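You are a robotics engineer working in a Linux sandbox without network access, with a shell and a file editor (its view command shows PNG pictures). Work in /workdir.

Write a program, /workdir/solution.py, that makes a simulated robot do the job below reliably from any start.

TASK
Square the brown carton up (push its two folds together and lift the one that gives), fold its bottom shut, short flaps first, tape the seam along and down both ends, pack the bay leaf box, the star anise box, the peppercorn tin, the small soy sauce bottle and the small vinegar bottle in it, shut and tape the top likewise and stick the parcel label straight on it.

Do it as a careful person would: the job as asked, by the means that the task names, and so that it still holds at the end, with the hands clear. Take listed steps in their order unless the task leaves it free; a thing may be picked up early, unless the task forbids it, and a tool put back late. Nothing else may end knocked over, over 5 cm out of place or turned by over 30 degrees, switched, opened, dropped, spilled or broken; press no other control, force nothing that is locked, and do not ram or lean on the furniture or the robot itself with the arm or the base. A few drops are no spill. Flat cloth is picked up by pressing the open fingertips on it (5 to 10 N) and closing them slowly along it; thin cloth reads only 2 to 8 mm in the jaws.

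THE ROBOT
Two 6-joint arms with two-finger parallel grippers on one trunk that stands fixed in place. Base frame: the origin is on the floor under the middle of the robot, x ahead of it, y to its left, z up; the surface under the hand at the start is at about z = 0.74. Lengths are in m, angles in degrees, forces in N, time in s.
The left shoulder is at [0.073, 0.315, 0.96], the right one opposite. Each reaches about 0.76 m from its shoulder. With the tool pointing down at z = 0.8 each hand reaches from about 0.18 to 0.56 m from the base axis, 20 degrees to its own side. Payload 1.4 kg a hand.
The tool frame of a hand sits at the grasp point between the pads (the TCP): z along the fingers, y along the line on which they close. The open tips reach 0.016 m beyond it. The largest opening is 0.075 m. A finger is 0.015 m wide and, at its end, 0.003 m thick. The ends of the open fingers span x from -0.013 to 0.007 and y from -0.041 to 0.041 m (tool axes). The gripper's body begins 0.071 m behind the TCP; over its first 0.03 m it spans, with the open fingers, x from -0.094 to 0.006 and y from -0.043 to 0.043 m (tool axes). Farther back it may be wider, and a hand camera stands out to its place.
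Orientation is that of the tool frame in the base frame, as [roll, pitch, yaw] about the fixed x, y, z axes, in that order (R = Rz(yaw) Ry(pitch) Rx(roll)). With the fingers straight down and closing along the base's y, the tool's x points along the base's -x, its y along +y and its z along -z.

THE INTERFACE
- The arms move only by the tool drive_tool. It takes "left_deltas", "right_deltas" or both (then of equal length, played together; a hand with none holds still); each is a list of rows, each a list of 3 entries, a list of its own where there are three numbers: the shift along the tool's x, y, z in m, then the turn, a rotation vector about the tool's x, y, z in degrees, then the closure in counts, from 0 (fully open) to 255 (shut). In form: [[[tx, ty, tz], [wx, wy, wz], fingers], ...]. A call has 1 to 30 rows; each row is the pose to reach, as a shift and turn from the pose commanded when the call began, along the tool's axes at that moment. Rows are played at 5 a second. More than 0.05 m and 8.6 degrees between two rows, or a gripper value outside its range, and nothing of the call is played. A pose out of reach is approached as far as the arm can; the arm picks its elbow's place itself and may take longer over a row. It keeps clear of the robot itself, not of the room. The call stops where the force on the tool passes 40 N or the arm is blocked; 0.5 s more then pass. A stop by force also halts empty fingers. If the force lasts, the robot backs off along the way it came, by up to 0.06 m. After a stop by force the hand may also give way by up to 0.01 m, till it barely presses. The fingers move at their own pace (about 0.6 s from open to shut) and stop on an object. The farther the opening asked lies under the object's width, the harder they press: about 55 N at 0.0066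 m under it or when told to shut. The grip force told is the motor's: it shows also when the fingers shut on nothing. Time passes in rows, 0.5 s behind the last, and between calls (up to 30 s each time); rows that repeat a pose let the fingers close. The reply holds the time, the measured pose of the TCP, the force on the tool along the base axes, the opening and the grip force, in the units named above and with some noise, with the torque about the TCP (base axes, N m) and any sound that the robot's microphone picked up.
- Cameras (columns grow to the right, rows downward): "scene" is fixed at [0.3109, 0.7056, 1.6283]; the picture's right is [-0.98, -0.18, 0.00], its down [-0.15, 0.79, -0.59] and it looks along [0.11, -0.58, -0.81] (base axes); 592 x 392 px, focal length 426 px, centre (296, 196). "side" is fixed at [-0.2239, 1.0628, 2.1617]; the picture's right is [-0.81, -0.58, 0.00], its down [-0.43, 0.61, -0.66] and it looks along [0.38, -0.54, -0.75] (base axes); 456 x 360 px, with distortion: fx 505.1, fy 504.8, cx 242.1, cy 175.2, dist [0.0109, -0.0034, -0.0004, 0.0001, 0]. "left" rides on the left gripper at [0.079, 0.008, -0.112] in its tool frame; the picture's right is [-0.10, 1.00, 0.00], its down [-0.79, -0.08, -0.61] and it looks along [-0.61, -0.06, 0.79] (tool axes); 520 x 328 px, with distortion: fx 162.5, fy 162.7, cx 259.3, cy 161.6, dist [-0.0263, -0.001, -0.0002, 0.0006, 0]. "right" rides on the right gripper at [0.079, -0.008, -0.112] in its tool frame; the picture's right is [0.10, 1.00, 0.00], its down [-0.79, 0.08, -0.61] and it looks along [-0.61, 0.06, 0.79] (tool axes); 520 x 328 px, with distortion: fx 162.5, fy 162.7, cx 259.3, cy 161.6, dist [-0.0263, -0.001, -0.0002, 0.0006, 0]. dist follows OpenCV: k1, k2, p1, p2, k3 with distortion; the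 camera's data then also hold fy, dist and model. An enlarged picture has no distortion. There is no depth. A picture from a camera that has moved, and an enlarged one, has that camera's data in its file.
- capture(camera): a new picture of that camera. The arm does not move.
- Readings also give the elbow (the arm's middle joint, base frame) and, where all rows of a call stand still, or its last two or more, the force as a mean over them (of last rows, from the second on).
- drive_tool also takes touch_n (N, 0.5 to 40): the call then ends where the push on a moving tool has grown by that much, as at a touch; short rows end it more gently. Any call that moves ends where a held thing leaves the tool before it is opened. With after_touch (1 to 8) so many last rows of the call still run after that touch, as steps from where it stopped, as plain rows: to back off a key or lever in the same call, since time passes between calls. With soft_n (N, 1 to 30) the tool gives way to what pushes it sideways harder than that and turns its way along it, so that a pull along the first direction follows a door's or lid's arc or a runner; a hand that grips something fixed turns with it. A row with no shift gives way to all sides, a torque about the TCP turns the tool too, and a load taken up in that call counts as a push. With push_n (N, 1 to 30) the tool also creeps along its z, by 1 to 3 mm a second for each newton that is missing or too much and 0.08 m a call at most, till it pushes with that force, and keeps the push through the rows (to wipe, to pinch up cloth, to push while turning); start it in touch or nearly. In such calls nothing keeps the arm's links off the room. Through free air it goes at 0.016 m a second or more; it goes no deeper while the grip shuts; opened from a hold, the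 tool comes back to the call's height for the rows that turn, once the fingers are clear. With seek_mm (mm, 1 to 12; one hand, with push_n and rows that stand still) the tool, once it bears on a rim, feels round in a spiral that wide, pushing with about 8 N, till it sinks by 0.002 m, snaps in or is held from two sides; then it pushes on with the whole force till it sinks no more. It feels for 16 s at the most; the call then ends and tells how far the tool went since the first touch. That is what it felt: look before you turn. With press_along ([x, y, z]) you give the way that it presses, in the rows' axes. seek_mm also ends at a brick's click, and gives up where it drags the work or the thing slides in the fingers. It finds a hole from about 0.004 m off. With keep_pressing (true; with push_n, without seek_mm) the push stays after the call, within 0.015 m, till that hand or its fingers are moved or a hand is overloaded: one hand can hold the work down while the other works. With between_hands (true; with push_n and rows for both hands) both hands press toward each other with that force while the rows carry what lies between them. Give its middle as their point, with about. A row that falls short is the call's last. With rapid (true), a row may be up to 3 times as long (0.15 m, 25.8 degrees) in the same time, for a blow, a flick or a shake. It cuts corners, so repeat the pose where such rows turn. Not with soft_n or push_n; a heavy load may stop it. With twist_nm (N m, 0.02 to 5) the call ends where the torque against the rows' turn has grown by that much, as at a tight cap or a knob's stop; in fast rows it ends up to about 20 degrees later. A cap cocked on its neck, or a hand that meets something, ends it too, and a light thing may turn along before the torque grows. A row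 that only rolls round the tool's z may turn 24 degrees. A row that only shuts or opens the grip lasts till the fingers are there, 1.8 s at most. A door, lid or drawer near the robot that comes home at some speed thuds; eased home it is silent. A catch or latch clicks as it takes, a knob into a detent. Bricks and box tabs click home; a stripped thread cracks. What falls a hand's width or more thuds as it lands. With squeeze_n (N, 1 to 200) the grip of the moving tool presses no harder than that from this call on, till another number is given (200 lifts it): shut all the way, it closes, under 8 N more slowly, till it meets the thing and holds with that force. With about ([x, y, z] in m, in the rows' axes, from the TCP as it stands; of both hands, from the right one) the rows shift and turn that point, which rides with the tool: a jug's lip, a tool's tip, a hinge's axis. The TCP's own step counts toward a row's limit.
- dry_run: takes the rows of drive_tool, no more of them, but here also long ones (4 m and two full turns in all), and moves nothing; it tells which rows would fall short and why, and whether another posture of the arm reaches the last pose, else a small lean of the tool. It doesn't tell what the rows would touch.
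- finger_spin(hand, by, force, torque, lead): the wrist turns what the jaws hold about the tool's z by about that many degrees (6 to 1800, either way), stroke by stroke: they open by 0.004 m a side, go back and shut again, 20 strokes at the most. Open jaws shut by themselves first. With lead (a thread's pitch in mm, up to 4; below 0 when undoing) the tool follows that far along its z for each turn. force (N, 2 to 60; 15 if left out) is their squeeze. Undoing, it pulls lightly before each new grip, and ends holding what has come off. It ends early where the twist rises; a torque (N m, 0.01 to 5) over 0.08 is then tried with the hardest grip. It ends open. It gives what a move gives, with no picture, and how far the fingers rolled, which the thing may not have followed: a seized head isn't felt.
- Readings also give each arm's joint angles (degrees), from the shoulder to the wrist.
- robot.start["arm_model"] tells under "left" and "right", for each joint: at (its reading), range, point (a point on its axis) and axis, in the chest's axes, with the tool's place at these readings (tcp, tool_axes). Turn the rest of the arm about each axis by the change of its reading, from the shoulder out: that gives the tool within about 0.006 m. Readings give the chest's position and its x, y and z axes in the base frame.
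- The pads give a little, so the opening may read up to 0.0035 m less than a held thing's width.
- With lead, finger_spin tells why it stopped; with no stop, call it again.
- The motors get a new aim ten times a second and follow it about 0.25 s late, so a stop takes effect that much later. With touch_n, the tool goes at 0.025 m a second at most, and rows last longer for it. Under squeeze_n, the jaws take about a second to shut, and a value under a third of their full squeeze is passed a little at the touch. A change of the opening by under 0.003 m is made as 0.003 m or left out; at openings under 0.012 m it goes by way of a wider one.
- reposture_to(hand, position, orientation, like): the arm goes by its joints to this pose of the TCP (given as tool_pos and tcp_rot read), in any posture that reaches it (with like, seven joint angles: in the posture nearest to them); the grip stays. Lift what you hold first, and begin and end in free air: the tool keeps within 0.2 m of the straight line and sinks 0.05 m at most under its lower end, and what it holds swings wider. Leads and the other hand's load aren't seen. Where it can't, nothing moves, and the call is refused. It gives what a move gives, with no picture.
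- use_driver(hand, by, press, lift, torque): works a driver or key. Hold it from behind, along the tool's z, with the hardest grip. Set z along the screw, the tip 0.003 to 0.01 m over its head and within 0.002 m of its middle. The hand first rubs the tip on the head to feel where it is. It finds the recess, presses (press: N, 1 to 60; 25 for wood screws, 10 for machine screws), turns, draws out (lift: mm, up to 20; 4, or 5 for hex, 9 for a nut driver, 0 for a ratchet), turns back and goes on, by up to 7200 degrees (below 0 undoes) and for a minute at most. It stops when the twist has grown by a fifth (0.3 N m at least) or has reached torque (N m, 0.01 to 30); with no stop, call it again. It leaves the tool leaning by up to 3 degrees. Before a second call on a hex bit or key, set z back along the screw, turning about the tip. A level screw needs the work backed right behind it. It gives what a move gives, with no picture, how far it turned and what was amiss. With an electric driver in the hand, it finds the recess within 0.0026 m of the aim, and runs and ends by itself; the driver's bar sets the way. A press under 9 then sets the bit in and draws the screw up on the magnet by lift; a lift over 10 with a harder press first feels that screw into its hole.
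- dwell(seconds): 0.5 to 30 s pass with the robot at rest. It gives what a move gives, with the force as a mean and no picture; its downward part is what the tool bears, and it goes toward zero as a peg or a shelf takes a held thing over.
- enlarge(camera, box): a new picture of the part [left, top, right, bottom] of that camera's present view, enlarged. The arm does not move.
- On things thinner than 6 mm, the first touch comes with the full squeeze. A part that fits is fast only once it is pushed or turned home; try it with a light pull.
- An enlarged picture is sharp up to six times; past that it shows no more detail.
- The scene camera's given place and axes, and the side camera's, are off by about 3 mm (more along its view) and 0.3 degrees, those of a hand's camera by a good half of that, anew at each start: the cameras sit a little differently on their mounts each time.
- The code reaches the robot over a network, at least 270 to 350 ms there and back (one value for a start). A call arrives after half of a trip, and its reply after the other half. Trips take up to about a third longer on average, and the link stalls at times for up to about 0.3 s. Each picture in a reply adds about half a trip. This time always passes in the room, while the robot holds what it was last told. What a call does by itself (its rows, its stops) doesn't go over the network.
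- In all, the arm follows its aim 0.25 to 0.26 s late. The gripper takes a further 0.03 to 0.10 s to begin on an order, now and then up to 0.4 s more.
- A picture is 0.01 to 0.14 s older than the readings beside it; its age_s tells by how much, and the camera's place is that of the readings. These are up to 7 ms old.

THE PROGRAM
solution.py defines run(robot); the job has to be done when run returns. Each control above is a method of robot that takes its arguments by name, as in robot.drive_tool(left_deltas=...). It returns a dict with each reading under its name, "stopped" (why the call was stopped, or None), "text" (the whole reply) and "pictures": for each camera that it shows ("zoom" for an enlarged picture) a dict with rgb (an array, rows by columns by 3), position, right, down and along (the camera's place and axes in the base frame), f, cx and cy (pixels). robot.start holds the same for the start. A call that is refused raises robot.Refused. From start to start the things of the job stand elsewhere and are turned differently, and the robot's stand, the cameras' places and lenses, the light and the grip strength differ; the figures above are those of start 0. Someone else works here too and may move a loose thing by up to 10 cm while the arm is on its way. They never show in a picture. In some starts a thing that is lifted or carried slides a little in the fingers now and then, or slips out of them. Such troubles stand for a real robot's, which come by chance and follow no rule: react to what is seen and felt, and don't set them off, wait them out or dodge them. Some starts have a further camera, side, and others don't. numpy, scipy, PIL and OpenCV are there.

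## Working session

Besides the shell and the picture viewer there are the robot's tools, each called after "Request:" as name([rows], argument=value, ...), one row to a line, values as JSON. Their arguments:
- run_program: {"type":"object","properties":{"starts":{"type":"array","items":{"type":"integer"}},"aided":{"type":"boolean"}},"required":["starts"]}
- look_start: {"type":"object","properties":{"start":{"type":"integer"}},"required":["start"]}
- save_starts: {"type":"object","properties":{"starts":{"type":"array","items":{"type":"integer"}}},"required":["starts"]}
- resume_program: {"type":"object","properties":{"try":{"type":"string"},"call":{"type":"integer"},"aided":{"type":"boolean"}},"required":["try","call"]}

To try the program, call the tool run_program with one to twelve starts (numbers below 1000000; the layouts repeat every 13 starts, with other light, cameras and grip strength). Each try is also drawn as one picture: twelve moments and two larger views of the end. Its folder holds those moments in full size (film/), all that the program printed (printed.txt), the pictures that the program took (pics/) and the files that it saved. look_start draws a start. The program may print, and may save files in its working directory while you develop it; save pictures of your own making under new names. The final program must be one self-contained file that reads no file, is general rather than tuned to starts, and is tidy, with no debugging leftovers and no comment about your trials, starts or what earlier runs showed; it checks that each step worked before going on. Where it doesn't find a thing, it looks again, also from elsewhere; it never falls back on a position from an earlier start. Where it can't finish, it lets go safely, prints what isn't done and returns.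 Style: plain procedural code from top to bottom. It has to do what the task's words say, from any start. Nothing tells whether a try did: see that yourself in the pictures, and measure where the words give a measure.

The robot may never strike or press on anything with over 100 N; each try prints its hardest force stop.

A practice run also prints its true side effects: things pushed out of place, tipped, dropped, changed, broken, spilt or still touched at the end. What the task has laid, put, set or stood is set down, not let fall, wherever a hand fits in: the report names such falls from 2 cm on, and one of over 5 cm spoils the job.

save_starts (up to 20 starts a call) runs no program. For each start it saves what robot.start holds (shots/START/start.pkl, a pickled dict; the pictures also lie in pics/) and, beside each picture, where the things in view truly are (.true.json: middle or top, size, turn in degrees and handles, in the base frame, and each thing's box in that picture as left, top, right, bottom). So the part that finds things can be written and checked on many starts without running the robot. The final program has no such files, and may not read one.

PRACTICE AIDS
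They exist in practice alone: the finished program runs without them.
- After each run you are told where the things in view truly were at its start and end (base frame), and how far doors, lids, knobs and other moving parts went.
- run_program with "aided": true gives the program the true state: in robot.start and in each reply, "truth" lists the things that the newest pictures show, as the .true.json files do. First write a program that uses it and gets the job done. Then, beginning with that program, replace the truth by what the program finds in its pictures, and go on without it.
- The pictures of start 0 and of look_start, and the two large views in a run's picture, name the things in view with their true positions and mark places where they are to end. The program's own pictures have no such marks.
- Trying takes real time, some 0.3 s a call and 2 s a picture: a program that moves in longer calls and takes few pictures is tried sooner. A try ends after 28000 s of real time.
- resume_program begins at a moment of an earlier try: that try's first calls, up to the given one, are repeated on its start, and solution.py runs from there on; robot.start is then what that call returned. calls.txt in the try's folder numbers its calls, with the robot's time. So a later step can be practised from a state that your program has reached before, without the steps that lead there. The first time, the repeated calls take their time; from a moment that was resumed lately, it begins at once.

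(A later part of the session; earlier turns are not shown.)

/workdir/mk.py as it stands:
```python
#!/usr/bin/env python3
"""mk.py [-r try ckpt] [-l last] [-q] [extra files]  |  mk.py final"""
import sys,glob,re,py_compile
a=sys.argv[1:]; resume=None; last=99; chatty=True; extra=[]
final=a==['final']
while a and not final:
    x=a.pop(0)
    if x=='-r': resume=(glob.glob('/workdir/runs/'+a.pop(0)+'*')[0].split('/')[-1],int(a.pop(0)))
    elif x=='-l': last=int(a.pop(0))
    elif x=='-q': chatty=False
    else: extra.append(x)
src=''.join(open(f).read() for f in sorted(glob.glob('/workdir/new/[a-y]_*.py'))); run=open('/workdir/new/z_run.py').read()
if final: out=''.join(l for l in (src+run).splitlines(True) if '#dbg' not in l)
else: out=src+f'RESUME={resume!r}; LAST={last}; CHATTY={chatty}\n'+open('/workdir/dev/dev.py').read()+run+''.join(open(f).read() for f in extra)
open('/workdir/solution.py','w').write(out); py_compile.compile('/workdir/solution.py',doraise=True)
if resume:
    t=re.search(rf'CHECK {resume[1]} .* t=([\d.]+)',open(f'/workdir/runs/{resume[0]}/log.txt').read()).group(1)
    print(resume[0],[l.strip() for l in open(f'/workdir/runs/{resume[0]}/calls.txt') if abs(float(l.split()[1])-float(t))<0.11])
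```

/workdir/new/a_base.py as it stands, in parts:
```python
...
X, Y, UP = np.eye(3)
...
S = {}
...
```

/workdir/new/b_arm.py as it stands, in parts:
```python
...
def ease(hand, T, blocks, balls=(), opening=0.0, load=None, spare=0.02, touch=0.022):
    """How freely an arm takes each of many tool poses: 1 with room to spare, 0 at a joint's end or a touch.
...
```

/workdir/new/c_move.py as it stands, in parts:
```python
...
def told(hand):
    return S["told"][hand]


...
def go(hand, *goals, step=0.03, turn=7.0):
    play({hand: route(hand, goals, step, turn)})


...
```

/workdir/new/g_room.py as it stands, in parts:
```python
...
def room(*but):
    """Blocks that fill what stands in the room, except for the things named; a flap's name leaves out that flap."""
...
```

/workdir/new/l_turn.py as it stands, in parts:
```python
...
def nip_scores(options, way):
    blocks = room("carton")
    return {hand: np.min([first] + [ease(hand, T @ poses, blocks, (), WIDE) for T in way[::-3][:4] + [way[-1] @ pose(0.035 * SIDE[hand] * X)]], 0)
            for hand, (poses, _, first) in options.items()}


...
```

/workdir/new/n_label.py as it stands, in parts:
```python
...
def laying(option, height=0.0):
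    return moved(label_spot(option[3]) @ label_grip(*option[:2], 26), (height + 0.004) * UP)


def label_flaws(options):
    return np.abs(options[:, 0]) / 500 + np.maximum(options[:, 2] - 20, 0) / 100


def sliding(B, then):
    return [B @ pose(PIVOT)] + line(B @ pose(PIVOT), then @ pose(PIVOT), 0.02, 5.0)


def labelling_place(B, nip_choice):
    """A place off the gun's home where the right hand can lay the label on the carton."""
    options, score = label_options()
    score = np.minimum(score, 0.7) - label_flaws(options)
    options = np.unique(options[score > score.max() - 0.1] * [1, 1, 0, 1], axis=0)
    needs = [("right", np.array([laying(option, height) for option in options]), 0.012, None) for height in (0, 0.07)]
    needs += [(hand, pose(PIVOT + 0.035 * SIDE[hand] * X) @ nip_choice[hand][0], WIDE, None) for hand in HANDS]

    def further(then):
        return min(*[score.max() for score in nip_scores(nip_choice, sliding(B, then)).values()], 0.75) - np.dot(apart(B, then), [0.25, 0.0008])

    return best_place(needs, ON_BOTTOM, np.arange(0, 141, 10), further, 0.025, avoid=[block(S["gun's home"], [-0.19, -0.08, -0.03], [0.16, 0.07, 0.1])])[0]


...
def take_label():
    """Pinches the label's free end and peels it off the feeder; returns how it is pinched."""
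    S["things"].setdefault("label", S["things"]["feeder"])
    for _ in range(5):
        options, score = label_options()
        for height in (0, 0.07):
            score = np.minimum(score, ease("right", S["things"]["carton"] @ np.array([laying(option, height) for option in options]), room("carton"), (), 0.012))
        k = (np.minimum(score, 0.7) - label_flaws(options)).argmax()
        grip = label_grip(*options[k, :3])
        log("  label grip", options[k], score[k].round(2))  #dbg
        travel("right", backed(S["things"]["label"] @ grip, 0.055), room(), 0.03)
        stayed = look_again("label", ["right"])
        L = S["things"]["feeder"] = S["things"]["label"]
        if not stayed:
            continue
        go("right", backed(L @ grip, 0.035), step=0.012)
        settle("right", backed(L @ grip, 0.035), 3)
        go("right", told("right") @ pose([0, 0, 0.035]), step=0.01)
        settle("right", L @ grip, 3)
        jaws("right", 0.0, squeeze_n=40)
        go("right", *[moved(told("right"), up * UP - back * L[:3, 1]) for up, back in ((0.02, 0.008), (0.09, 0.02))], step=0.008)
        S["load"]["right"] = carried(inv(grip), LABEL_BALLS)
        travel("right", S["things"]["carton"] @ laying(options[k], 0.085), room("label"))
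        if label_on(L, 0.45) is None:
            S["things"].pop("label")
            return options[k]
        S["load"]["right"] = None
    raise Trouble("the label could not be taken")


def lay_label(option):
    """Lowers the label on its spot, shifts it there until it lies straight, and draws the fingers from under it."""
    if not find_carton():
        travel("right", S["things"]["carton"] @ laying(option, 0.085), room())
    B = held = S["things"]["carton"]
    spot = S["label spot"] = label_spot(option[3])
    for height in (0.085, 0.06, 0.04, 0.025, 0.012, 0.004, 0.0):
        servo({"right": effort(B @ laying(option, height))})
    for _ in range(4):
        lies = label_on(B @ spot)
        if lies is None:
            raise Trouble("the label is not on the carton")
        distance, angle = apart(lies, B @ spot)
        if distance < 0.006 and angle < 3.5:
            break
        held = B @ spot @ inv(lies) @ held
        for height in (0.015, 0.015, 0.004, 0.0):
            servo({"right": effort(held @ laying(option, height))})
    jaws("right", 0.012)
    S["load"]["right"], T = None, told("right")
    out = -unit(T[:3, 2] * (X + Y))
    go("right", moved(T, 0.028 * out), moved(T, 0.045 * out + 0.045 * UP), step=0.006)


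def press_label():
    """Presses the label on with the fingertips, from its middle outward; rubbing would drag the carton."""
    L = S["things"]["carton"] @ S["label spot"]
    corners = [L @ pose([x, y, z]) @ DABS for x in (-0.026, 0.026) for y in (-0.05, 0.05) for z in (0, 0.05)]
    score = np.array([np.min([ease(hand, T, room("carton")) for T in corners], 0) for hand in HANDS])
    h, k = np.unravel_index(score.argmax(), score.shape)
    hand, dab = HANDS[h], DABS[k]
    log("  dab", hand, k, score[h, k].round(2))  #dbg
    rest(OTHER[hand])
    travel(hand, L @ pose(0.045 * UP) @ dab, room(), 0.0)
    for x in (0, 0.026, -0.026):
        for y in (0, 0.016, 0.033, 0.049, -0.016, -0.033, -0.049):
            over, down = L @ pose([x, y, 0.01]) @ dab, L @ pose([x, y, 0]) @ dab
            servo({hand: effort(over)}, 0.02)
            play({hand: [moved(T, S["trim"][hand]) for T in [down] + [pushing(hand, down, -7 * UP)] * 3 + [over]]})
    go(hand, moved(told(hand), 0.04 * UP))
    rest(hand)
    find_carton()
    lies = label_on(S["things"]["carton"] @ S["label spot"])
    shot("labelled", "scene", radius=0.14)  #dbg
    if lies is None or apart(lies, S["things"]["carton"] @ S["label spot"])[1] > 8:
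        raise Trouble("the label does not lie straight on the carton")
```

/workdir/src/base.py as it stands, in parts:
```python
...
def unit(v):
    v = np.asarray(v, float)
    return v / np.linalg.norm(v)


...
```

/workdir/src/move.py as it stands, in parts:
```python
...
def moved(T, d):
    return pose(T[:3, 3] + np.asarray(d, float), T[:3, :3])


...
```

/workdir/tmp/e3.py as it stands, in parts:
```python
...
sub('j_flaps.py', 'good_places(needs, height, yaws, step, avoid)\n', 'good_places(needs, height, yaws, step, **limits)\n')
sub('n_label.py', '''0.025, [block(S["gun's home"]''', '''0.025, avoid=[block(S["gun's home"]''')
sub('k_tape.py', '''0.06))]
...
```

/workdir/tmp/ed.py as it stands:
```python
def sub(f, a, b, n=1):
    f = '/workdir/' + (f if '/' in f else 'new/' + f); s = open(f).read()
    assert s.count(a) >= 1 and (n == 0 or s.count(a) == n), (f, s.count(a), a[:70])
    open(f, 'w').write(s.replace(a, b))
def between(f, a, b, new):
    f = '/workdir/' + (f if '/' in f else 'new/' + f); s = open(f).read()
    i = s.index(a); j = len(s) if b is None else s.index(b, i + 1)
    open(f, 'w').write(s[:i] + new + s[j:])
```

```bash
cd /workdir; sed -n 1,100p new/j_flaps.py
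```

```text
# ---------------------------------------------------------------- folding the flaps

SHORT_GRIPS = {hand: flap_grip(hand, 0, 0, -30 * SIDE[hand], SIDE[hand], 0.015) for hand in HANDS}
SLIDING_NEEDS = [(hand, T, 0.045, None) for hand in HANDS for T in (SHORT_GRIPS[hand], backed(SHORT_GRIPS[hand], 0.06))]
PAD_GAP = 0.04


def pad_pose(hand, angle, off=0.001):
    """The tool, in the carton's frame, with the pad of its outer finger on the short flap of its side."""
    s = SIDE[hand]
    lean = np.interp(angle, [95, 145], [22, 8]) if hand == "left" else 34
    R = aim([0.13, -s * sin(lean), -cos(lean)], Y)
    place = apply(flap_frame(hand, angle), [-0.028 * s, CARD + off, np.interp(angle, [90, 140], [0.053, 0.043])])
    return tip_at(place, R, TIP + s * PAD_GAP / 2 * Y)


def corner_grip(name, angle, slant):
    """The left hand, in the carton's frame, pinching a long flap at its left corner."""
    s = 1 if name == "near" else -1
    return flap_grip(name, angle, 0.092 * s, slant * s, -s, 0.02)


def between_arms(B):
    """The room between the arms when they pinch the short flaps of the carton at B."""
    return min(ease("left", backed(B @ SHORT_GRIPS["left"], back)[None], (), outline("right", backed(B @ SHORT_GRIPS["right"], back)), 0.045)[0] for back in (0, 0.06))


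def good_places(needs, height, yaws, step, avoid=(), leftmost=0.21):
    """Places for the standing carton that leave room for tool poses in its frame, each as (hand, pose or a choice of poses, opening, load).

    Returns them with the least and the mean of that room."""
    near, blocks = S["edges"][0] - 0.04 * (height == ON_BOTTOM), room("carton")
    B = flat_poses(lattice((0.34, -0.16), (0.55, leftmost), step, yaws), TABLE + height)
    rim = np.vstack([np.linspace([s * 0.08, -0.115, 0], [s * 0.08, 0.115, 0], 7) for s in (-1, 0, 1)]) + (0.012 - height) * UP
    rim = B[:, None, :3, 3] + rim @ B[:, :3, :3].transpose(0, 2, 1)
    score = np.minimum((rim[..., 0].min(1) - near) / 0.025, np.minimum(gaps(rim, blocks[1:] + list(avoid)).min(1) / 0.04, 1))
    total = score.copy()
    for hand, T, opening, load in needs:
        B, score, total = (v[score >= min(0.15, score.max())] for v in (B, score, total))
        own = np.max([ease(hand, B @ one, blocks, (), opening, load) for one in T.reshape(-1, 4, 4)], 0)
        score, total = np.minimum(score, own), total + own
    return B, score, total / (1 + len(needs))


def best_place(needs, height, yaws, further=None, step=0.0125, **limits):
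    """The best of the good places and the room it leaves; the best few are also judged by the function further."""
    B, score, mean = good_places(needs, height, yaws, step, **limits)
    if further:
        numbers = np.column_stack([B[:, :2, 3], [6 * yaw_of(T) for T in B], np.arange(len(B))])
        few = [int(pick[3]) for pick in peaks(numbers, score + mean / 2, min(36, len(B)), 0.02)]
        B, score, mean = B[few], np.minimum(score[few], [further(T) for T in B[few]]), mean[few]
    k = (score + mean / 2).argmax()
    log("  place", B[k, :2, 3], round(yaw_of(B[k])), "score", score[k].round(2)) if sys._getframe(1).f_code.co_name != "end_place" else None  #dbg
    return B[k], score[k]


def folding_needs(slant):
    needs = [(hand, T, PAD_GAP, None) for hand in HANDS for T in (SHORT_GRIPS[hand], backed(SHORT_GRIPS[hand], 0.055), pad_pose(hand, 0), pad_pose(hand, 98))]
    needs += [("left", corner_grip(name, angle, slant), 0.004, None) for name in ("far", "near") for angle in (78, 0, 45)]
    return needs + [("left", pad_pose("left", 150), PAD_GAP, None), ("left", backed(corner_grip("near", 0, slant), 0.05), 0.04, None)]


def folding_place(height):
    places = {slant: best_place(folding_needs(slant), height, np.arange(-10, 46, 5)) for slant in (80, 70)}
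    S["slant"] = max(places, key=lambda slant: places[slant][1] + slant / 100)
    return places[S["slant"]][0]


def pinch(grips, squeeze):
    """Grips flaps of the standing carton, given for each hand as the tool's pose in the carton's frame."""
    for _ in range(5):
        for hand, grip in grips.items():
            T = backed(S["things"]["carton"] @ grip, 0.06)
            if len(grips) > 1 and hand == "left" and ease(hand, T[None], (), other_arm(hand), 0.045, spare=0.05)[0] < ease(hand, T[None], ())[0]:
                rest("right")
            travel(hand, T, room(), 0.045)
        if not find_carton(grips):
            continue
        goals = {hand: S["things"]["carton"] @ grip for hand, grip in grips.items()}
        together({hand: [backed(T, 0.045), backed(T, 0.004)] for hand, T in goals.items()}, 0.012)
        for hand, T in goals.items():
            settle(hand, T, 4)
        S["opening"].update(dict.fromkeys(grips, 0.0))
        play({hand: [told(hand)] * 2 for hand in grips}, squeeze_n=squeeze)
        log("  pinch", *[(hand, width(hand), mm(tip_of(hand) - apply(T, TIP))) for hand, T in goals.items()], truth_line())  #dbg
        if all(0.0015 < width(hand) < 0.006 for hand in grips):
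            return
        let_flaps_go(grips, 0.045)
    raise Trouble("a flap of the carton could not be gripped")


def let_flaps_go(hands, opening, back=0.06):
    S["opening"].update(dict.fromkeys(hands, opening))
    play({hand: [told(hand)] * 2 for hand in hands})
    together({hand: [backed(told(hand), back)] for hand in hands}, 0.015)


def slide_to(W):
    """Pinches both short flaps, which squares the open carton, and slides it to W."""
    pinch(SHORT_GRIPS, 30)
```

```bash
cd /workdir/tmp; cat > e2.py <<'E'
from ed import *
sub('n_label.py','''def label_flaws(''','''def drawn_out(T, out, up):
    return moved(T, up * UP - out * unit(T[:3, 2] * (X + Y)))


def laying_ways(options):
    """The tool's poses, in the carton's frame, for laying the label, for coming to it and for leaving it."""
    return [np.array([drawn_out(laying(option), out, up) for option in options]) for out, up in ((0, 0), (0, 0.07), (0.04, 0.04))]


def label_flaws(''')
sub('n_label.py','''[("right", np.array([laying(option, height) for option in options]), 0.012, None) for height in (0, 0.07)]''','''[("right", T, 0.012, None) for T in laying_ways(options)]''')
sub('n_label.py','''        for height in (0, 0.07):
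            score = np.minimum(score, ease("right", S["things"]["carton"] @ np.array([laying(option, height) for option in options]), room("carton"), (), 0.012))''','''        for T in laying_ways(options):
            score = np.minimum(score, ease("right", S["things"]["carton"] @ T, room("carton"), (), 0.012))''')
between('n_label.py','    S["load"]["right"], T = None, told("right")','def press_label','''    S["load"]["right"] = None
    go("right", drawn_out(told("right"), 0.028, 0), drawn_out(told("right"), 0.04, 0.04), step=0.006)


''')
sub('n_label.py','''    options = np.unique(options[score > score.max() - 0.1] * [1, 1, 0, 1], axis=0)
''','''    options = np.unique(options[score > score.max() - 0.1] * [1, 1, 0, 1], axis=0)
    ways = laying_ways(options)
''')
sub('n_label.py','for T in laying_ways(options)]','for T in ways]')
sub('n_label.py','''        return min(*[score.max() for score in nip_scores(nip_choice, sliding(B, then)).values()], 0.75) - np.dot''','''        laid = np.min([ease("right", then @ T, room("carton"), (), 0.012) for T in ways], 0).max()
        return min(*[score.max() for score in nip_scores(nip_choice, sliding(B, then)).values()], laid, 0.75) - np.dot''')
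E
python3 e2.py; cd ..; (python3 tmp/fake.py 10:13 3 8 6 0 > tmp/o1 2>&1 &  python3 tmp/fake.py 10:13 2 4 5 9 > tmp/o2 2>&1; wait); cut -c1-200 tmp/o1 tmp/o2; free -m | head -2; ./mk.py -q
```

```text
== layout 3 
== layout 8 
 10 t=49 n=28 cpu=2 place [0.34 0.19] 40 score 0.34 | nip room [np.float64(0.68), np.float64(0.42)]
== layout 6 
== layout 0 
== layout 2 
== layout 4 
== layout 5 
== layout 9 
               total        used        free      shared  buff/cache   available
Mem:            3984         340        3571          13         295        3644
```

Request:
run_program(starts=[41,42,43,44,45,46,47,48], aided=true)

```text
start 41: the program ran to its end; ended at 1062 s after 521 calls; force stops 0; side effects: none; picture: runs/102_start41/film.png
truly, at the start (base frame, m): brown carton middle [0.51, 0.1, 0.742], turned -90.0 degrees; bay leaf box middle [0.653, 0.414, 0.76], turned 132.0 degrees; brown carton inside top [0.465, 0.1, 0.818], turned -90.0 degrees; star anise box middle [0.556, 0.327, 0.764], turned 132.0 degrees; peppercorn tin middle [0.472, 0.36, 0.772], turned 132.0 degrees; small soy sauce bottle middle [0.625, 0.503, 0.784], turned 132.0 degrees; small vinegar bottle middle [0.548, 0.433, 0.784], turned 132.0 degrees; parcel label middle [0.477, -0.403, 0.815], turned -99.0 degrees; brown carton back bottom flap middle [0.421, -0.05, 0.751], turned to 0.0 degrees (shut 90.0, open 0.0); brown carton right bottom flap middle [0.425, -0.085, 0.744], turned to -0.0 degrees (shut 90.0, open 0.0); brown carton front bottom flap middle [0.421, 0.1, 0.742], turned to 0.0 degrees (shut 90.0, open 0.0); brown carton left bottom flap middle [0.425, 0.135, 0.748], turned to 0.0 degrees (shut 90.0, open 0.0); brown carton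 back wall middle [0.51, -0.05, 0.751], turned to 178.0 degrees (shut 90.0, open 0.0); brown carton right wall middle [0.51, -0.085, 0.744], turned to 2.0 degrees (shut 90.0, open 0.0); goods tray middle [0.576, 0.402, 0.746], turned 132.0 degrees; brown carton left wall middle [0.51, 0.135, 0.748], turned to 2.0 degrees (shut 90.0, open 0.0)
truly, at the end (base frame, m): brown carton middle [0.471, -0.149, 0.866], turned -38.0 degrees; bay leaf box middle [0.653, 0.414, 0.76], turned 132.0 degrees; brown carton inside top [0.518, -0.089, 0.911], turned -38.0 degrees; star anise box middle [0.556, 0.327, 0.764], turned 132.0 degrees; peppercorn tin middle [0.472, 0.36, 0.772], turned 132.0 degrees; small soy sauce bottle middle [0.625, 0.503, 0.784], turned 132.0 degrees; small vinegar bottle middle [0.548, 0.433, 0.784], turned 132.0 degrees; parcel label middle [0.477, -0.403, 0.815], turned -99.0 degrees; label feeder middle [0.502, -0.407, 0.777], turned -99.0 degrees; red tape gun middle [0.368, -0.563, 0.769], turned 18.0 degrees; brown carton front bottom flap middle [0.495, -0.119, 0.917], turned to 90.2 degrees (shut 90.0, open 0.0); brown carton front top flap middle [0.472, -0.149, 0.778], turned to 1.0 degrees (shut 90.0, open 0.0); brown carton right wall middle [0.607, -0.157, 0.866], turned to 89.7 degrees (shut 90.0, open 0.0); brown carton right top flap middle [0.607, -0.157, 0.782], turned to 0.0 degrees (shut 90.0, open 0.0); brown carton back bottom flap middle [0.543, -0.058, 0.917], turned to 90.3 degrees (shut 90.0, open 0.0); goods tray middle [0.576, 0.402, 0.746], turned 132.0 degrees
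truly, parts that move: brown carton back bottom flap turns from 90 (shut) to 0 (open) degrees: 0 at the start, -2.6 to 90.3 on the way, 90.3 at the end; brown carton right bottom flap turns from 90 (shut) to 0 (open) degrees: -0 at the start, -1.5 to 100.6 on the way, 90 at the end; brown carton front bottom flap turns from 90 (shut) to 0 (open) degrees: 0 at the start, -2.4 to 90.3 on the way, 90.2 at the end; brown carton left bottom flap turns from 90 (shut) to 0 (open) degrees: 0 at the start, -1.3 to 149.9 on the way, 90.7 at the end; brown carton back wall turns from 90 (shut) to 0 (open) degrees: 178 at the start, 45 to 178 on the way, 90.3 at the end; brown carton right wall turns from 90 (shut) to 0 (open) degrees: 2 at the start, 2 to 135 on the way, 89.7 at the end; brown carton left wall turns from 90 (shut) to 0 (open) degrees: 2 at the start, 2 to 135 on the way, 89.7 at the end; brown carton left top flap turns from 90 (shut) to 0 (open) degrees: 0 at the start, 0 to 0 on the way, -0 at the end
Could not tape its bottom: the tape does not lie all along the seam.
Could not tape its bottom: the gun is not to be seen.
Not done: tape its bottom; turn it over; pack the goods; fold its top flaps; tape its top; move it off the tape gun's place; lay the label on it; press the label on; put the tape gun back.

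start 42: the program ran to its end; ended at 815 s after 395 calls; force stops 0; side effects: none; picture: runs/102_start42/film.png
truly, at the start (base frame, m): brown carton middle [0.41, 0.2, 0.742], turned -90.0 degrees; bay leaf box middle [0.612, 0.527, 0.76], turned 118.0 degrees; brown carton inside top [0.365, 0.2, 0.818], turned -90.0 degrees; star anise box middle [0.497, 0.467, 0.764], turned 118.0 degrees; peppercorn tin middle [0.423, 0.521, 0.772], turned 118.0 degrees; small soy sauce bottle middle [0.609, 0.62, 0.784], turned 118.0 degrees; small vinegar bottle middle [0.516, 0.571, 0.784], turned 118.0 degrees; parcel label middle [0.444, -0.31, 0.815], turned -90.0 degrees; label feeder middle [0.47, -0.31, 0.777], turned -90.0 degrees; red tape gun middle [0.43, -0.16, 0.769], turned 0.0 degrees; brown carton right wall middle [0.41, 0.015, 0.744], turned to 2.0 degrees (shut 90.0, open 0.0); brown carton right bottom flap middle [0.325, 0.015, 0.744], turned to -0.0 degrees (shut 90.0, open 0.0); brown carton back wall middle [0.41, 0.05, 0.751], turned to 178.0 degrees (shut 90.0, open 0.0); brown carton back bottom flap middle [0.321, 0.05, 0.751], turned to 0.0 degrees (shut 90.0, open 0.0); brown carton back top flap middle [0.499, 0.05, 0.751], turned to 0.0 degrees (shut 90.0, open 0.0); brown carton left bottom flap middle [0.325, 0.235, 0.748], turned to 0.0 degrees (shut 90.0, open 0.0)
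truly, at the end (base frame, m): brown carton middle [0.386, -0.13, 0.866], turned -46.0 degrees; bay leaf box middle [0.612, 0.527, 0.76], turned 118.0 degrees; brown carton inside top [0.441, -0.076, 0.911], turned -46.0 degrees; star anise box middle [0.497, 0.467, 0.764], turned 118.0 degrees; peppercorn tin middle [0.423, 0.521, 0.772], turned 118.0 degrees; small soy sauce bottle middle [0.609, 0.62, 0.784], turned 118.0 degrees; small vinegar bottle middle [0.516, 0.571, 0.784], turned 118.0 degrees; parcel label middle [0.444, -0.31, 0.815], turned -90.0 degrees; label feeder middle [0.47, -0.31, 0.777], turned -90.0 degrees; red tape gun middle [0.289, -0.456, 0.769], turned 29.0 degrees; brown carton right wall middle [0.52, -0.157, 0.866], turned to 89.5 degrees (shut 90.0, open 0.0); brown carton right bottom flap middle [0.494, -0.129, 0.915], turned to 86.8 degrees (shut 90.0, open 0.0); brown carton front bottom flap middle [0.406, -0.111, 0.944], turned to 45.5 degrees (shut 90.0, open 0.0); brown carton right top flap middle [0.52, -0.157, 0.782], turned to 0.1 degrees (shut 90.0, open 0.0); brown carton front top flap middle [0.387, -0.13, 0.778], turned to 0.8 degrees (shut 90.0, open 0.0); brown carton left wall middle [0.364, 0.004, 0.866], turned to 89.5 degrees (shut 90.0, open 0.0)
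truly, parts that move: brown carton right wall turns from 90 (shut) to 0 (open) degrees: 2 at the start, 2 to 135 on the way, 89.5 at the end; brown carton right bottom flap turns from 90 (shut) to 0 (open) degrees: -0 at the start, -0.4 to 111.6 on the way, 86.8 at the end; brown carton back wall turns from 90 (shut) to 0 (open) degrees: 178 at the start, 45 to 178 on the way, 90.5 at the end; brown carton back bottom flap turns from 90 (shut) to 0 (open) degrees: 0 at the start, -2.2 to 79.2 on the way, 43.4 at the end; brown carton back top flap turns from 90 (shut) to 0 (open) degrees: 0 at the start, 0 to 1.3 on the way, 0.1 at the end; brown carton left bottom flap turns from 90 (shut) to 0 (open) degrees: 0 at the start, 0 to 143.6 on the way, 87 at the end; brown carton front bottom flap turns from 90 (shut) to 0 (open) degrees: 0 at the start, -0.2 to 80.1 on the way, 45.5 at the end; brown carton left wall turns from 90 (shut) to 0 (open) degrees: 2 at the start, 2 to 135 on the way, 89.5 at the end
Could not lay the tape gun ready: the arm stopped in row 4 (right hand): the held thing left the tool; the commanded pose is now the measured one.
Could not tape its bottom: the tape gun could not be gripped.
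Could not tape its bottom: the tape gun could not be gripped.
Not done: tape its bottom; turn it over; pack the goods; fold its top flaps; tape its top; move it off the tape gun's place; lay the label on it; press the label on; put the tape gun back.

start 43: the program ran to its end; ended at 1214 s after 598 calls; force stops 0; side effects: none; picture: runs/102_start43/film.png
truly, at the start (base frame, m): brown carton middle [0.389, 0.051, 0.742], turned -87.0 degrees; bay leaf box middle [0.619, 0.267, 0.76], turned 63.0 degrees; brown carton inside top [0.345, 0.049, 0.818], turned -87.0 degrees; star anise box middle [0.503, 0.326, 0.764], turned 63.0 degrees; peppercorn tin middle [0.505, 0.417, 0.772], turned 63.0 degrees; small soy sauce bottle middle [0.693, 0.324, 0.784], turned 63.0 degrees; small vinegar bottle middle [0.599, 0.371, 0.784], turned 63.0 degrees; parcel label middle [0.423, -0.459, 0.815], turned -91.0 degrees; brown carton back bottom flap middle [0.308, -0.103, 0.751], turned to 0.0 degrees (shut 90.0, open 0.0); brown carton front bottom flap middle [0.3, 0.046, 0.742], turned to 0.0 degrees (shut 90.0, open 0.0); brown carton back wall middle [0.396, -0.099, 0.751], turned to 178.0 degrees (shut 90.0, open 0.0); brown carton left bottom flap middle [0.303, 0.082, 0.748], turned to 0.0 degrees (shut 90.0, open 0.0); brown carton left wall middle [0.388, 0.086, 0.748], turned to 2.0 degrees (shut 90.0, open 0.0); brown carton back top flap middle [0.485, -0.095, 0.751], turned to 0.0 degrees (shut 90.0, open 0.0); brown carton front top flap middle [0.478, 0.055, 0.742], turned to 0.0 degrees (shut 90.0, open 0.0); brown carton left top flap middle [0.472, 0.09, 0.748], turned to 0.0 degrees (shut 90.0, open 0.0)
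truly, at the end (base frame, m): brown carton middle [0.285, 0.091, 0.792], turned 130.0 degrees; bay leaf box middle [0.619, 0.267, 0.76], turned 63.0 degrees; brown carton inside top [0.343, 0.141, 0.748], turned 130.0 degrees; star anise box middle [0.503, 0.326, 0.764], turned 63.0 degrees; peppercorn tin middle [0.505, 0.417, 0.772], turned 63.0 degrees; small soy sauce bottle middle [0.693, 0.324, 0.784], turned 63.0 degrees; small vinegar bottle middle [0.599, 0.371, 0.784], turned 63.0 degrees; parcel label middle [0.423, -0.459, 0.815], turned -91.0 degrees; goods tray middle [0.58, 0.334, 0.746], turned 63.0 degrees; brown carton back top flap middle [0.401, 0.19, 0.881], turned to 1.4 degrees (shut 90.0, open 0.0); brown carton back wall middle [0.402, 0.191, 0.792], turned to 90.1 degrees (shut 90.0, open 0.0); brown carton left top flap middle [0.416, 0.056, 0.877], turned to -0.0 degrees (shut 90.0, open 0.0); brown carton left wall middle [0.416, 0.056, 0.792], turned to 89.9 degrees (shut 90.0, open 0.0); brown carton back bottom flap middle [0.373, 0.166, 0.742], turned to 90.1 degrees (shut 90.0, open 0.0); brown carton left bottom flap middle [0.391, 0.085, 0.746], turned to 89.8 degrees (shut 90.0, open 0.0); label feeder middle [0.449, -0.46, 0.777], turned -91.0 degrees
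truly, parts that move: brown carton back bottom flap turns from 90 (shut) to 0 (open) degrees: 0 at the start, -1.8 to 90.3 on the way, 90.1 at the end; brown carton front bottom flap turns from 90 (shut) to 0 (open) degrees: 0 at the start, -1.5 to 90.3 on the way, 90.1 at the end; brown carton back wall turns from 90 (shut) to 0 (open) degrees: 178 at the start, 45.2 to 178 on the way, 90.1 at the end; brown carton left bottom flap turns from 90 (shut) to 0 (open) degrees: 0 at the start, -0.2 to 145.3 on the way, 89.8 at the end; brown carton left wall turns from 90 (shut) to 0 (open) degrees: 2 at the start, 2 to 134.8 on the way, 89.9 at the end; brown carton back top flap turns from 90 (shut) to 0 (open) degrees: 0 at the start, -0.5 to 3.8 on the way, 1.4 at the end; brown carton front top flap turns from 90 (shut) to 0 (open) degrees: 0 at the start, -1 to 0.6 on the way, -0.2 at the end; brown carton left top flap turns from 90 (shut) to 0 (open) degrees: 0 at the start, -0.9 to 0.9 on the way, -0 at the end
Could not tape its bottom: the tape does not lie all along the seam.
Could not pack the goods: the peppercorn tin is not to be seen.
Could not pack the goods: the peppercorn tin is not to be seen.
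Not done: pack the goods; fold its top flaps; tape its top; move it off the tape gun's place; lay the label on it; press the label on; put the tape gun back.

start 44: the program ran to its end; ended at 392 s after 134 calls; force stops 0; side effects: none; picture: runs/102_start44/film.png
truly, at the start (base frame, m): brown carton middle [0.398, 0.0, 0.742], turned -98.0 degrees; bay leaf box middle [0.588, 0.371, 0.76], turned 159.0 degrees; brown carton inside top [0.354, 0.007, 0.818], turned -98.0 degrees; star anise box middle [0.542, 0.249, 0.764], turned 159.0 degrees; peppercorn tin middle [0.451, 0.241, 0.772], turned 159.0 degrees; small soy sauce bottle middle [0.523, 0.438, 0.784], turned 159.0 degrees; small vinegar bottle middle [0.486, 0.34, 0.784], turned 159.0 degrees; parcel label middle [0.444, -0.51, 0.815], turned -90.0 degrees; brown carton back bottom flap middle [0.289, -0.135, 0.751], turned to 0.0 degrees (shut 90.0, open 0.0); brown carton front bottom flap middle [0.31, 0.013, 0.742], turned to 0.0 degrees (shut 90.0, open 0.0); brown carton back wall middle [0.377, -0.148, 0.751], turned to 178.0 degrees (shut 90.0, open 0.0); brown carton left bottom flap middle [0.319, 0.047, 0.748], turned to 0.0 degrees (shut 90.0, open 0.0); brown carton right wall middle [0.372, -0.183, 0.744], turned to 2.0 degrees (shut 90.0, open 0.0); brown carton left wall middle [0.403, 0.035, 0.748], turned to 2.0 degrees (shut 90.0, open 0.0); brown carton back top flap middle [0.465, -0.161, 0.751], turned to 0.0 degrees (shut 90.0, open 0.0); brown carton front top flap middle [0.486, -0.013, 0.742], turned to 0.0 degrees (shut 90.0, open 0.0)
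truly, at the end (base frame, m): brown carton middle [0.384, -0.084, 0.742], turned -94.0 degrees; bay leaf box middle [0.588, 0.371, 0.76], turned 159.0 degrees; brown carton inside top [0.34, -0.081, 0.818], turned -94.0 degrees; star anise box middle [0.542, 0.249, 0.764], turned 159.0 degrees; peppercorn tin middle [0.451, 0.241, 0.772], turned 159.0 degrees; small soy sauce bottle middle [0.523, 0.438, 0.784], turned 159.0 degrees; small vinegar bottle middle [0.486, 0.34, 0.784], turned 159.0 degrees; parcel label middle [0.444, -0.51, 0.815], turned -90.0 degrees; brown carton back wall middle [0.379, -0.168, 0.869], turned to 124.4 degrees (shut 90.0, open 0.0); brown carton back top flap middle [0.467, -0.174, 0.869], turned to 0.0 degrees (shut 90.0, open 0.0); brown carton back bottom flap middle [0.29, -0.162, 0.869], turned to 0.0 degrees (shut 90.0, open 0.0); brown carton right wall middle [0.374, -0.237, 0.805], turned to 55.6 degrees (shut 90.0, open 0.0); brown carton right top flap middle [0.459, -0.243, 0.804], turned to 0.0 degrees (shut 90.0, open 0.0); brown carton left wall middle [0.389, -0.015, 0.807], turned to 55.6 degrees (shut 90.0, open 0.0); brown carton right bottom flap middle [0.289, -0.232, 0.804], turned to 0.0 degrees (shut 90.0, open 0.0); brown carton left bottom flap middle [0.304, -0.009, 0.807], turned to -0.0 degrees (shut 90.0, open 0.0)
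truly, parts that move: brown carton back bottom flap turns from 90 (shut) to 0 (open) degrees: 0 at the start, 0 to 0 on the way, 0 at the end; brown carton front bottom flap turns from 90 (shut) to 0 (open) degrees: 0 at the start, 0 to 0 on the way, 0 at the end; brown carton back wall turns from 90 (shut) to 0 (open) degrees: 178 at the start, 48 to 178 on the way, 124.4 at the end; brown carton left bottom flap turns from 90 (shut) to 0 (open) degrees: 0 at the start, 0 to 0 on the way, -0 at the end; brown carton right wall turns from 90 (shut) to 0 (open) degrees: 2 at the start, 2 to 132 on the way, 55.6 at the end; brown carton left wall turns from 90 (shut) to 0 (open) degrees: 2 at the start, 2 to 132 on the way, 55.6 at the end; brown carton back top flap turns from 90 (shut) to 0 (open) degrees: 0 at the start, 0 to 0 on the way, 0 at the end; brown carton front top flap turns from 90 (shut) to 0 (open) degrees: 0 at the start, 0 to 0 on the way, 0 at the end
Could not square the carton up: the carton is not to be seen as it should stand.
Could not square the carton up: the carton is not to be seen as it should stand.
Not done: square the carton up; stand the carton on its top flaps; fold its bottom flaps; tape its bottom; turn it over; pack the goods; fold its top flaps; tape its top; move it off the tape gun's place; lay the label on it; press the label on; put the tape gun back.

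start 45: the program ran to its end; ended at 888 s after 403 calls; force stops 0; side effects: none; picture: runs/102_start45/film.png
truly, at the start (base frame, m): brown carton middle [0.407, -0.001, 0.742], turned -88.0 degrees; bay leaf box middle [0.612, 0.324, 0.76], turned 118.0 degrees; brown carton inside top [0.362, -0.002, 0.818], turned -88.0 degrees; star anise box middle [0.497, 0.263, 0.764], turned 118.0 degrees; peppercorn tin middle [0.423, 0.316, 0.772], turned 118.0 degrees; small soy sauce bottle middle [0.608, 0.417, 0.784], turned 118.0 degrees; small vinegar bottle middle [0.515, 0.368, 0.784], turned 118.0 degrees; parcel label middle [0.418, -0.51, 0.815], turned -83.0 degrees; brown carton back bottom flap middle [0.324, -0.154, 0.751], turned to 0.0 degrees (shut 90.0, open 0.0); brown carton front bottom flap middle [0.318, -0.004, 0.742], turned to 0.0 degrees (shut 90.0, open 0.0); brown carton left bottom flap middle [0.321, 0.031, 0.748], turned to 0.0 degrees (shut 90.0, open 0.0); brown carton back wall middle [0.412, -0.151, 0.751], turned to 178.0 degrees (shut 90.0, open 0.0); brown carton left wall middle [0.406, 0.034, 0.748], turned to 2.0 degrees (shut 90.0, open 0.0); brown carton back top flap middle [0.501, -0.147, 0.751], turned to 0.0 degrees (shut 90.0, open 0.0); brown carton front top flap middle [0.496, 0.002, 0.742], turned to 0.0 degrees (shut 90.0, open 0.0); brown carton left top flap middle [0.491, 0.037, 0.748], turned to 0.0 degrees (shut 90.0, open 0.0)
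truly, at the end (base frame, m): brown carton middle [0.42, -0.201, 0.866], turned -44.0 degrees; bay leaf box middle [0.612, 0.324, 0.76], turned 118.0 degrees; brown carton inside top [0.473, -0.145, 0.911], turned -44.0 degrees; star anise box middle [0.497, 0.263, 0.764], turned 118.0 degrees; peppercorn tin middle [0.423, 0.316, 0.772], turned 118.0 degrees; small soy sauce bottle middle [0.608, 0.417, 0.784], turned 118.0 degrees; small vinegar bottle middle [0.515, 0.368, 0.784], turned 118.0 degrees; parcel label middle [0.418, -0.51, 0.815], turned -83.0 degrees; brown carton right bottom flap middle [0.526, -0.196, 0.913], turned to 90.0 degrees (shut 90.0, open 0.0); brown carton right wall middle [0.554, -0.223, 0.866], turned to 89.9 degrees (shut 90.0, open 0.0); brown carton front bottom flap middle [0.446, -0.173, 0.917], turned to 90.2 degrees (shut 90.0, open 0.0); brown carton back bottom flap middle [0.5, -0.117, 0.917], turned to 90.3 degrees (shut 90.0, open 0.0); brown carton right top flap middle [0.554, -0.223, 0.782], turned to 0.0 degrees (shut 90.0, open 0.0); brown carton left bottom flap middle [0.42, -0.094, 0.912], turned to 91.3 degrees (shut 90.0, open 0.0); brown carton back wall middle [0.526, -0.09, 0.866], turned to 90.1 degrees (shut 90.0, open 0.0); brown carton front top flap middle [0.42, -0.201, 0.778], turned to 0.0 degrees (shut 90.0, open 0.0)
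truly, parts that move: brown carton back bottom flap turns from 90 (shut) to 0 (open) degrees: 0 at the start, -1.1 to 90.3 on the way, 90.3 at the end; brown carton front bottom flap turns from 90 (shut) to 0 (open) degrees: 0 at the start, -0.1 to 90.3 on the way, 90.2 at the end; brown carton left bottom flap turns from 90 (shut) to 0 (open) degrees: 0 at the start, -0.1 to 151 on the way, 91.3 at the end; brown carton back wall turns from 90 (shut) to 0 (open) degrees: 178 at the start, 46.2 to 178 on the way, 90.1 at the end; brown carton left wall turns from 90 (shut) to 0 (open) degrees: 2 at the start, 2 to 133.8 on the way, 89.9 at the end; brown carton back top flap turns from 90 (shut) to 0 (open) degrees: 0 at the start, 0 to 1.7 on the way, 1.3 at the end; brown carton front top flap turns from 90 (shut) to 0 (open) degrees: 0 at the start, -1.1 to 0.9 on the way, 0 at the end; brown carton left top flap turns from 90 (shut) to 0 (open) degrees: 0 at the start, 0 to 0 on the way, 0 at the end
Could not tape its bottom: the tape gun has lost the carton.
Could not tape its bottom: the tape does not lie all along the seam.
Not done: tape its bottom; turn it over; pack the goods; fold its top flaps; tape its top; move it off the tape gun's place; lay the label on it; press the label on; put the tape gun back.

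start 46: the program ran to its end; ended at 1883 s after 983 calls; force stops 0; side effects: none; picture: runs/102_start46/film.png
truly, at the start (base frame, m): brown carton middle [0.388, 0.051, 0.742], turned -91.0 degrees; bay leaf box middle [0.421, 0.314, 0.76], turned -1.0 degrees; brown carton inside top [0.343, 0.052, 0.818], turned -91.0 degrees; star anise box middle [0.423, 0.444, 0.764], turned -1.0 degrees; peppercorn tin middle [0.506, 0.482, 0.772], turned -1.0 degrees; small soy sauce bottle middle [0.505, 0.272, 0.784], turned -1.0 degrees; small vinegar bottle middle [0.506, 0.377, 0.784], turned -1.0 degrees; parcel label middle [0.421, -0.468, 0.815], turned -81.0 degrees; brown carton front bottom flap middle [0.299, 0.053, 0.742], turned to 0.0 degrees (shut 90.0, open 0.0); brown carton left bottom flap middle [0.303, 0.088, 0.748], turned to 0.0 degrees (shut 90.0, open 0.0); brown carton back bottom flap middle [0.296, -0.097, 0.751], turned to 0.0 degrees (shut 90.0, open 0.0); brown carton left wall middle [0.388, 0.086, 0.748], turned to 2.0 degrees (shut 90.0, open 0.0); brown carton back wall middle [0.385, -0.099, 0.751], turned to 178.0 degrees (shut 90.0, open 0.0); brown carton front top flap middle [0.476, 0.05, 0.742], turned to 0.0 degrees (shut 90.0, open 0.0); brown carton left top flap middle [0.473, 0.085, 0.748], turned to 0.0 degrees (shut 90.0, open 0.0); brown carton back top flap middle [0.474, -0.1, 0.751], turned to 0.0 degrees (shut 90.0, open 0.0)
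truly, at the end (base frame, m): brown carton middle [0.457, -0.003, 0.792], turned 180.0 degrees; bay leaf box middle [0.508, 0.103, 0.763], turned 90.0 degrees; brown carton inside top [0.458, 0.073, 0.748], turned 180.0 degrees; star anise box middle [0.524, 0.1, 0.799], turned -89.0 degrees; peppercorn tin middle [0.529, 0.024, 0.775], turned 44.0 degrees; small soy sauce bottle middle [0.444, 0.097, 0.784], turned 113.0 degrees; small vinegar bottle middle [0.451, 0.045, 0.784], turned 96.0 degrees; parcel label middle [0.446, 0.025, 0.845], turned -93.0 degrees; red tape gun middle [0.403, -0.292, 0.769], turned 1.0 degrees; label feeder middle [0.447, -0.464, 0.777], turned -81.0 degrees; brown carton right top flap middle [0.384, 0.074, 0.839], turned to 89.8 degrees (shut 90.0, open 0.0); goods tray middle [0.464, 0.378, 0.746], turned -1.0 degrees; brown carton back top flap middle [0.458, 0.112, 0.843], turned to 90.1 degrees (shut 90.0, open 0.0); brown carton back wall middle [0.458, 0.15, 0.792], turned to 90.4 degrees (shut 90.0, open 0.0); brown carton right wall middle [0.346, 0.075, 0.792], turned to 89.6 degrees (shut 90.0, open 0.0); brown carton front top flap middle [0.458, 0.035, 0.843], turned to 90.1 degrees (shut 90.0, open 0.0)
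truly, parts that move: brown carton front bottom flap turns from 90 (shut) to 0 (open) degrees: 0 at the start, -0.3 to 90.3 on the way, 90 at the end; brown carton left bottom flap turns from 90 (shut) to 0 (open) degrees: 0 at the start, 0 to 151.6 on the way, 89.7 at the end; brown carton back bottom flap turns from 90 (shut) to 0 (open) degrees: 0 at the start, -1.9 to 90.3 on the way, 90 at the end; brown carton left wall turns from 90 (shut) to 0 (open) degrees: 2 at the start, 2 to 135 on the way, 89.6 at the end; brown carton back wall turns from 90 (shut) to 0 (open) degrees: 178 at the start, 45 to 178 on the way, 90.4 at the end; brown carton front top flap turns from 90 (shut) to 0 (open) degrees: 0 at the start, -0.4 to 90.3 on the way, 90.1 at the end; brown carton left top flap turns from 90 (shut) to 0 (open) degrees: 0 at the start, -1.4 to 104.4 on the way, 89.8 at the end; brown carton back top flap turns from 90 (shut) to 0 (open) degrees: 0 at the start, -0.7 to 90.3 on the way, 90.1 at the end
Could not tape its bottom: the tape does not lie all along the seam.
The carton is packed, taped and labelled.

start 47: the program ran to its end; ended at 646 s after 276 calls; force stops 0; side effects: none; picture: runs/102_start47/film.png
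truly, at the start (base frame, m): bay leaf box middle [0.483, 0.465, 0.76], turned 18.0 degrees; brown carton inside top [0.365, 0.2, 0.818], turned -90.0 degrees; star anise box middle [0.443, 0.589, 0.764], turned 18.0 degrees; peppercorn tin middle [0.509, 0.652, 0.772], turned 18.0 degrees; small soy sauce bottle middle [0.575, 0.452, 0.784], turned 18.0 degrees; small vinegar bottle middle [0.543, 0.553, 0.784], turned 18.0 degrees; parcel label middle [0.389, -0.308, 0.815], turned -101.0 degrees; brown carton back bottom flap middle [0.321, 0.05, 0.751], turned to 0.0 degrees (shut 90.0, open 0.0); brown carton back wall middle [0.41, 0.05, 0.751], turned to 178.0 degrees (shut 90.0, open 0.0); red tape gun middle [0.409, -0.12, 0.769], turned -7.0 degrees; brown carton front bottom flap middle [0.321, 0.2, 0.742], turned to 0.0 degrees (shut 90.0, open 0.0); brown carton back top flap middle [0.499, 0.05, 0.751], turned to 0.0 degrees (shut 90.0, open 0.0); brown carton left bottom flap middle [0.325, 0.235, 0.748], turned to 0.0 degrees (shut 90.0, open 0.0); brown carton left wall middle [0.41, 0.235, 0.748], turned to 2.0 degrees (shut 90.0, open 0.0); brown carton front top flap middle [0.499, 0.2, 0.742], turned to 0.0 degrees (shut 90.0, open 0.0); brown carton left top flap middle [0.495, 0.235, 0.748], turned to 0.0 degrees (shut 90.0, open 0.0)
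truly, at the end (base frame, m): brown carton middle [0.434, -0.184, 0.866], turned -44.0 degrees; bay leaf box middle [0.483, 0.465, 0.76], turned 18.0 degrees; brown carton inside top [0.488, -0.129, 0.911], turned -44.0 degrees; star anise box middle [0.443, 0.589, 0.764], turned 18.0 degrees; peppercorn tin middle [0.509, 0.652, 0.772], turned 18.0 degrees; small soy sauce bottle middle [0.575, 0.452, 0.784], turned 18.0 degrees; small vinegar bottle middle [0.543, 0.553, 0.784], turned 18.0 degrees; parcel label middle [0.389, -0.308, 0.815], turned -101.0 degrees; brown carton right bottom flap middle [0.541, -0.181, 0.915], turned to 86.7 degrees (shut 90.0, open 0.0); brown carton front bottom flap middle [0.453, -0.165, 0.944], turned to 45.6 degrees (shut 90.0, open 0.0); brown carton right wall middle [0.568, -0.207, 0.866], turned to 89.5 degrees (shut 90.0, open 0.0); label feeder middle [0.414, -0.313, 0.777], turned -101.0 degrees; red tape gun middle [0.558, -0.359, 0.769], turned 60.0 degrees; brown carton right top flap middle [0.568, -0.208, 0.782], turned to 0.0 degrees (shut 90.0, open 0.0); brown carton front top flap middle [0.434, -0.184, 0.778], turned to 0.6 degrees (shut 90.0, open 0.0); brown carton back bottom flap middle [0.524, -0.094, 0.945], turned to 42.9 degrees (shut 90.0, open 0.0)
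truly, parts that move: brown carton back bottom flap turns from 90 (shut) to 0 (open) degrees: 0 at the start, -1.8 to 79.6 on the way, 42.9 at the end; brown carton back wall turns from 90 (shut) to 0 (open) degrees: 178 at the start, 46.8 to 178 on the way, 90.5 at the end; brown carton front bottom flap turns from 90 (shut) to 0 (open) degrees: 0 at the start, -0.8 to 80.2 on the way, 45.6 at the end; brown carton back top flap turns from 90 (shut) to 0 (open) degrees: 0 at the start, -0.5 to 1 on the way, 0 at the end; brown carton left bottom flap turns from 90 (shut) to 0 (open) degrees: 0 at the start, 0 to 150.8 on the way, 91.3 at the end; brown carton left wall turns from 90 (shut) to 0 (open) degrees: 2 at the start, 2 to 133.2 on the way, 89.5 at the end; brown carton front top flap turns from 90 (shut) to 0 (open) degrees: 0 at the start, -1.2 to 1.2 on the way, 0.6 at the end; brown carton left top flap turns from 90 (shut) to 0 (open) degrees: 0 at the start, 0 to 0 on the way, -0 at the end
Could not tape its bottom: the gun is not to be seen.
Could not tape its bottom: the gun is not to be seen.
Not done: tape its bottom; turn it over; pack the goods; fold its top flaps; tape its top; move it off the tape gun's place; lay the label on it; press the label on; put the tape gun back.

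start 48: the program ran to its end; ended at 1764 s after 908 calls; force stops 0; side effects: none; picture: runs/102_start48/film.png
truly, at the start (base frame, m): brown carton middle [0.487, -0.004, 0.742], turned -88.0 degrees; bay leaf box middle [0.609, 0.206, 0.76], turned 65.0 degrees; brown carton inside top [0.442, -0.005, 0.818], turned -88.0 degrees; star anise box middle [0.491, 0.261, 0.764], turned 65.0 degrees; peppercorn tin middle [0.49, 0.352, 0.772], turned 65.0 degrees; small soy sauce bottle middle [0.681, 0.265, 0.784], turned 65.0 degrees; small vinegar bottle middle [0.586, 0.309, 0.784], turned 65.0 degrees; parcel label middle [0.496, -0.502, 0.815], turned -97.0 degrees; label feeder middle [0.522, -0.505, 0.777], turned -97.0 degrees; red tape gun middle [0.508, -0.345, 0.769], turned 4.0 degrees; brown carton back bottom flap middle [0.402, -0.156, 0.751], turned to 0.0 degrees (shut 90.0, open 0.0); brown carton back wall middle [0.491, -0.154, 0.751], turned to 178.0 degrees (shut 90.0, open 0.0)
truly, at the end (base frame, m): brown carton middle [0.5, -0.189, 0.792], turned 160.0 degrees; bay leaf box middle [0.59, -0.114, 0.803], turned 70.0 degrees; brown carton inside top [0.526, -0.117, 0.748], turned 160.0 degrees; star anise box middle [0.597, -0.113, 0.767], turned 71.0 degrees; peppercorn tin middle [0.579, -0.183, 0.775], turned 107.0 degrees; small soy sauce bottle middle [0.506, -0.141, 0.784], turned -116.0 degrees; small vinegar bottle middle [0.521, -0.088, 0.784], turned 76.0 degrees; parcel label middle [0.498, -0.155, 0.845], turned -108.0 degrees; brown carton front top flap middle [0.513, -0.153, 0.843], turned to 90.1 degrees (shut 90.0, open 0.0); brown carton right top flap middle [0.456, -0.091, 0.838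], turned to 91.1 degrees (shut 90.0, open 0.0); red tape gun middle [0.514, -0.349, 0.769], turned 3.0 degrees; brown carton right wall middle [0.42, -0.078, 0.792], turned to 89.1 degrees (shut 90.0, open 0.0); label feeder middle [0.522, -0.505, 0.777], turned -97.0 degrees; brown carton front bottom flap middle [0.513, -0.153, 0.742], turned to 89.9 degrees (shut 90.0, open 0.0); brown carton back top flap middle [0.538, -0.08, 0.843], turned to 90.1 degrees (shut 90.0, open 0.0); goods tray middle [0.568, 0.271, 0.746], turned 65.0 degrees
truly, parts that move: brown carton back bottom flap turns from 90 (shut) to 0 (open) degrees: 0 at the start, -1.5 to 90.3 on the way, 89.9 at the end; brown carton back wall turns from 90 (shut) to 0 (open) degrees: 178 at the start, 45 to 178 on the way, 90.9 at the end; brown carton front bottom flap turns from 90 (shut) to 0 (open) degrees: 0 at the start, -1.5 to 90.3 on the way, 89.9 at the end; brown carton back top flap turns from 90 (shut) to 0 (open) degrees: 0 at the start, -0.1 to 90.3 on the way, 90.1 at the end; brown carton left bottom flap turns from 90 (shut) to 0 (open) degrees: 0 at the start, -0.4 to 147.6 on the way, 89.7 at the end; brown carton left wall turns from 90 (shut) to 0 (open) degrees: 2 at the start, 2 to 135 on the way, 89.1 at the end; brown carton left top flap turns from 90 (shut) to 0 (open) degrees: 0 at the start, -2 to 104.3 on the way, 89.8 at the end; brown carton right wall turns from 90 (shut) to 0 (open) degrees: 2 at the start, 2 to 135 on the way, 89.1 at the end
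The carton is packed, taped and labelled.
```

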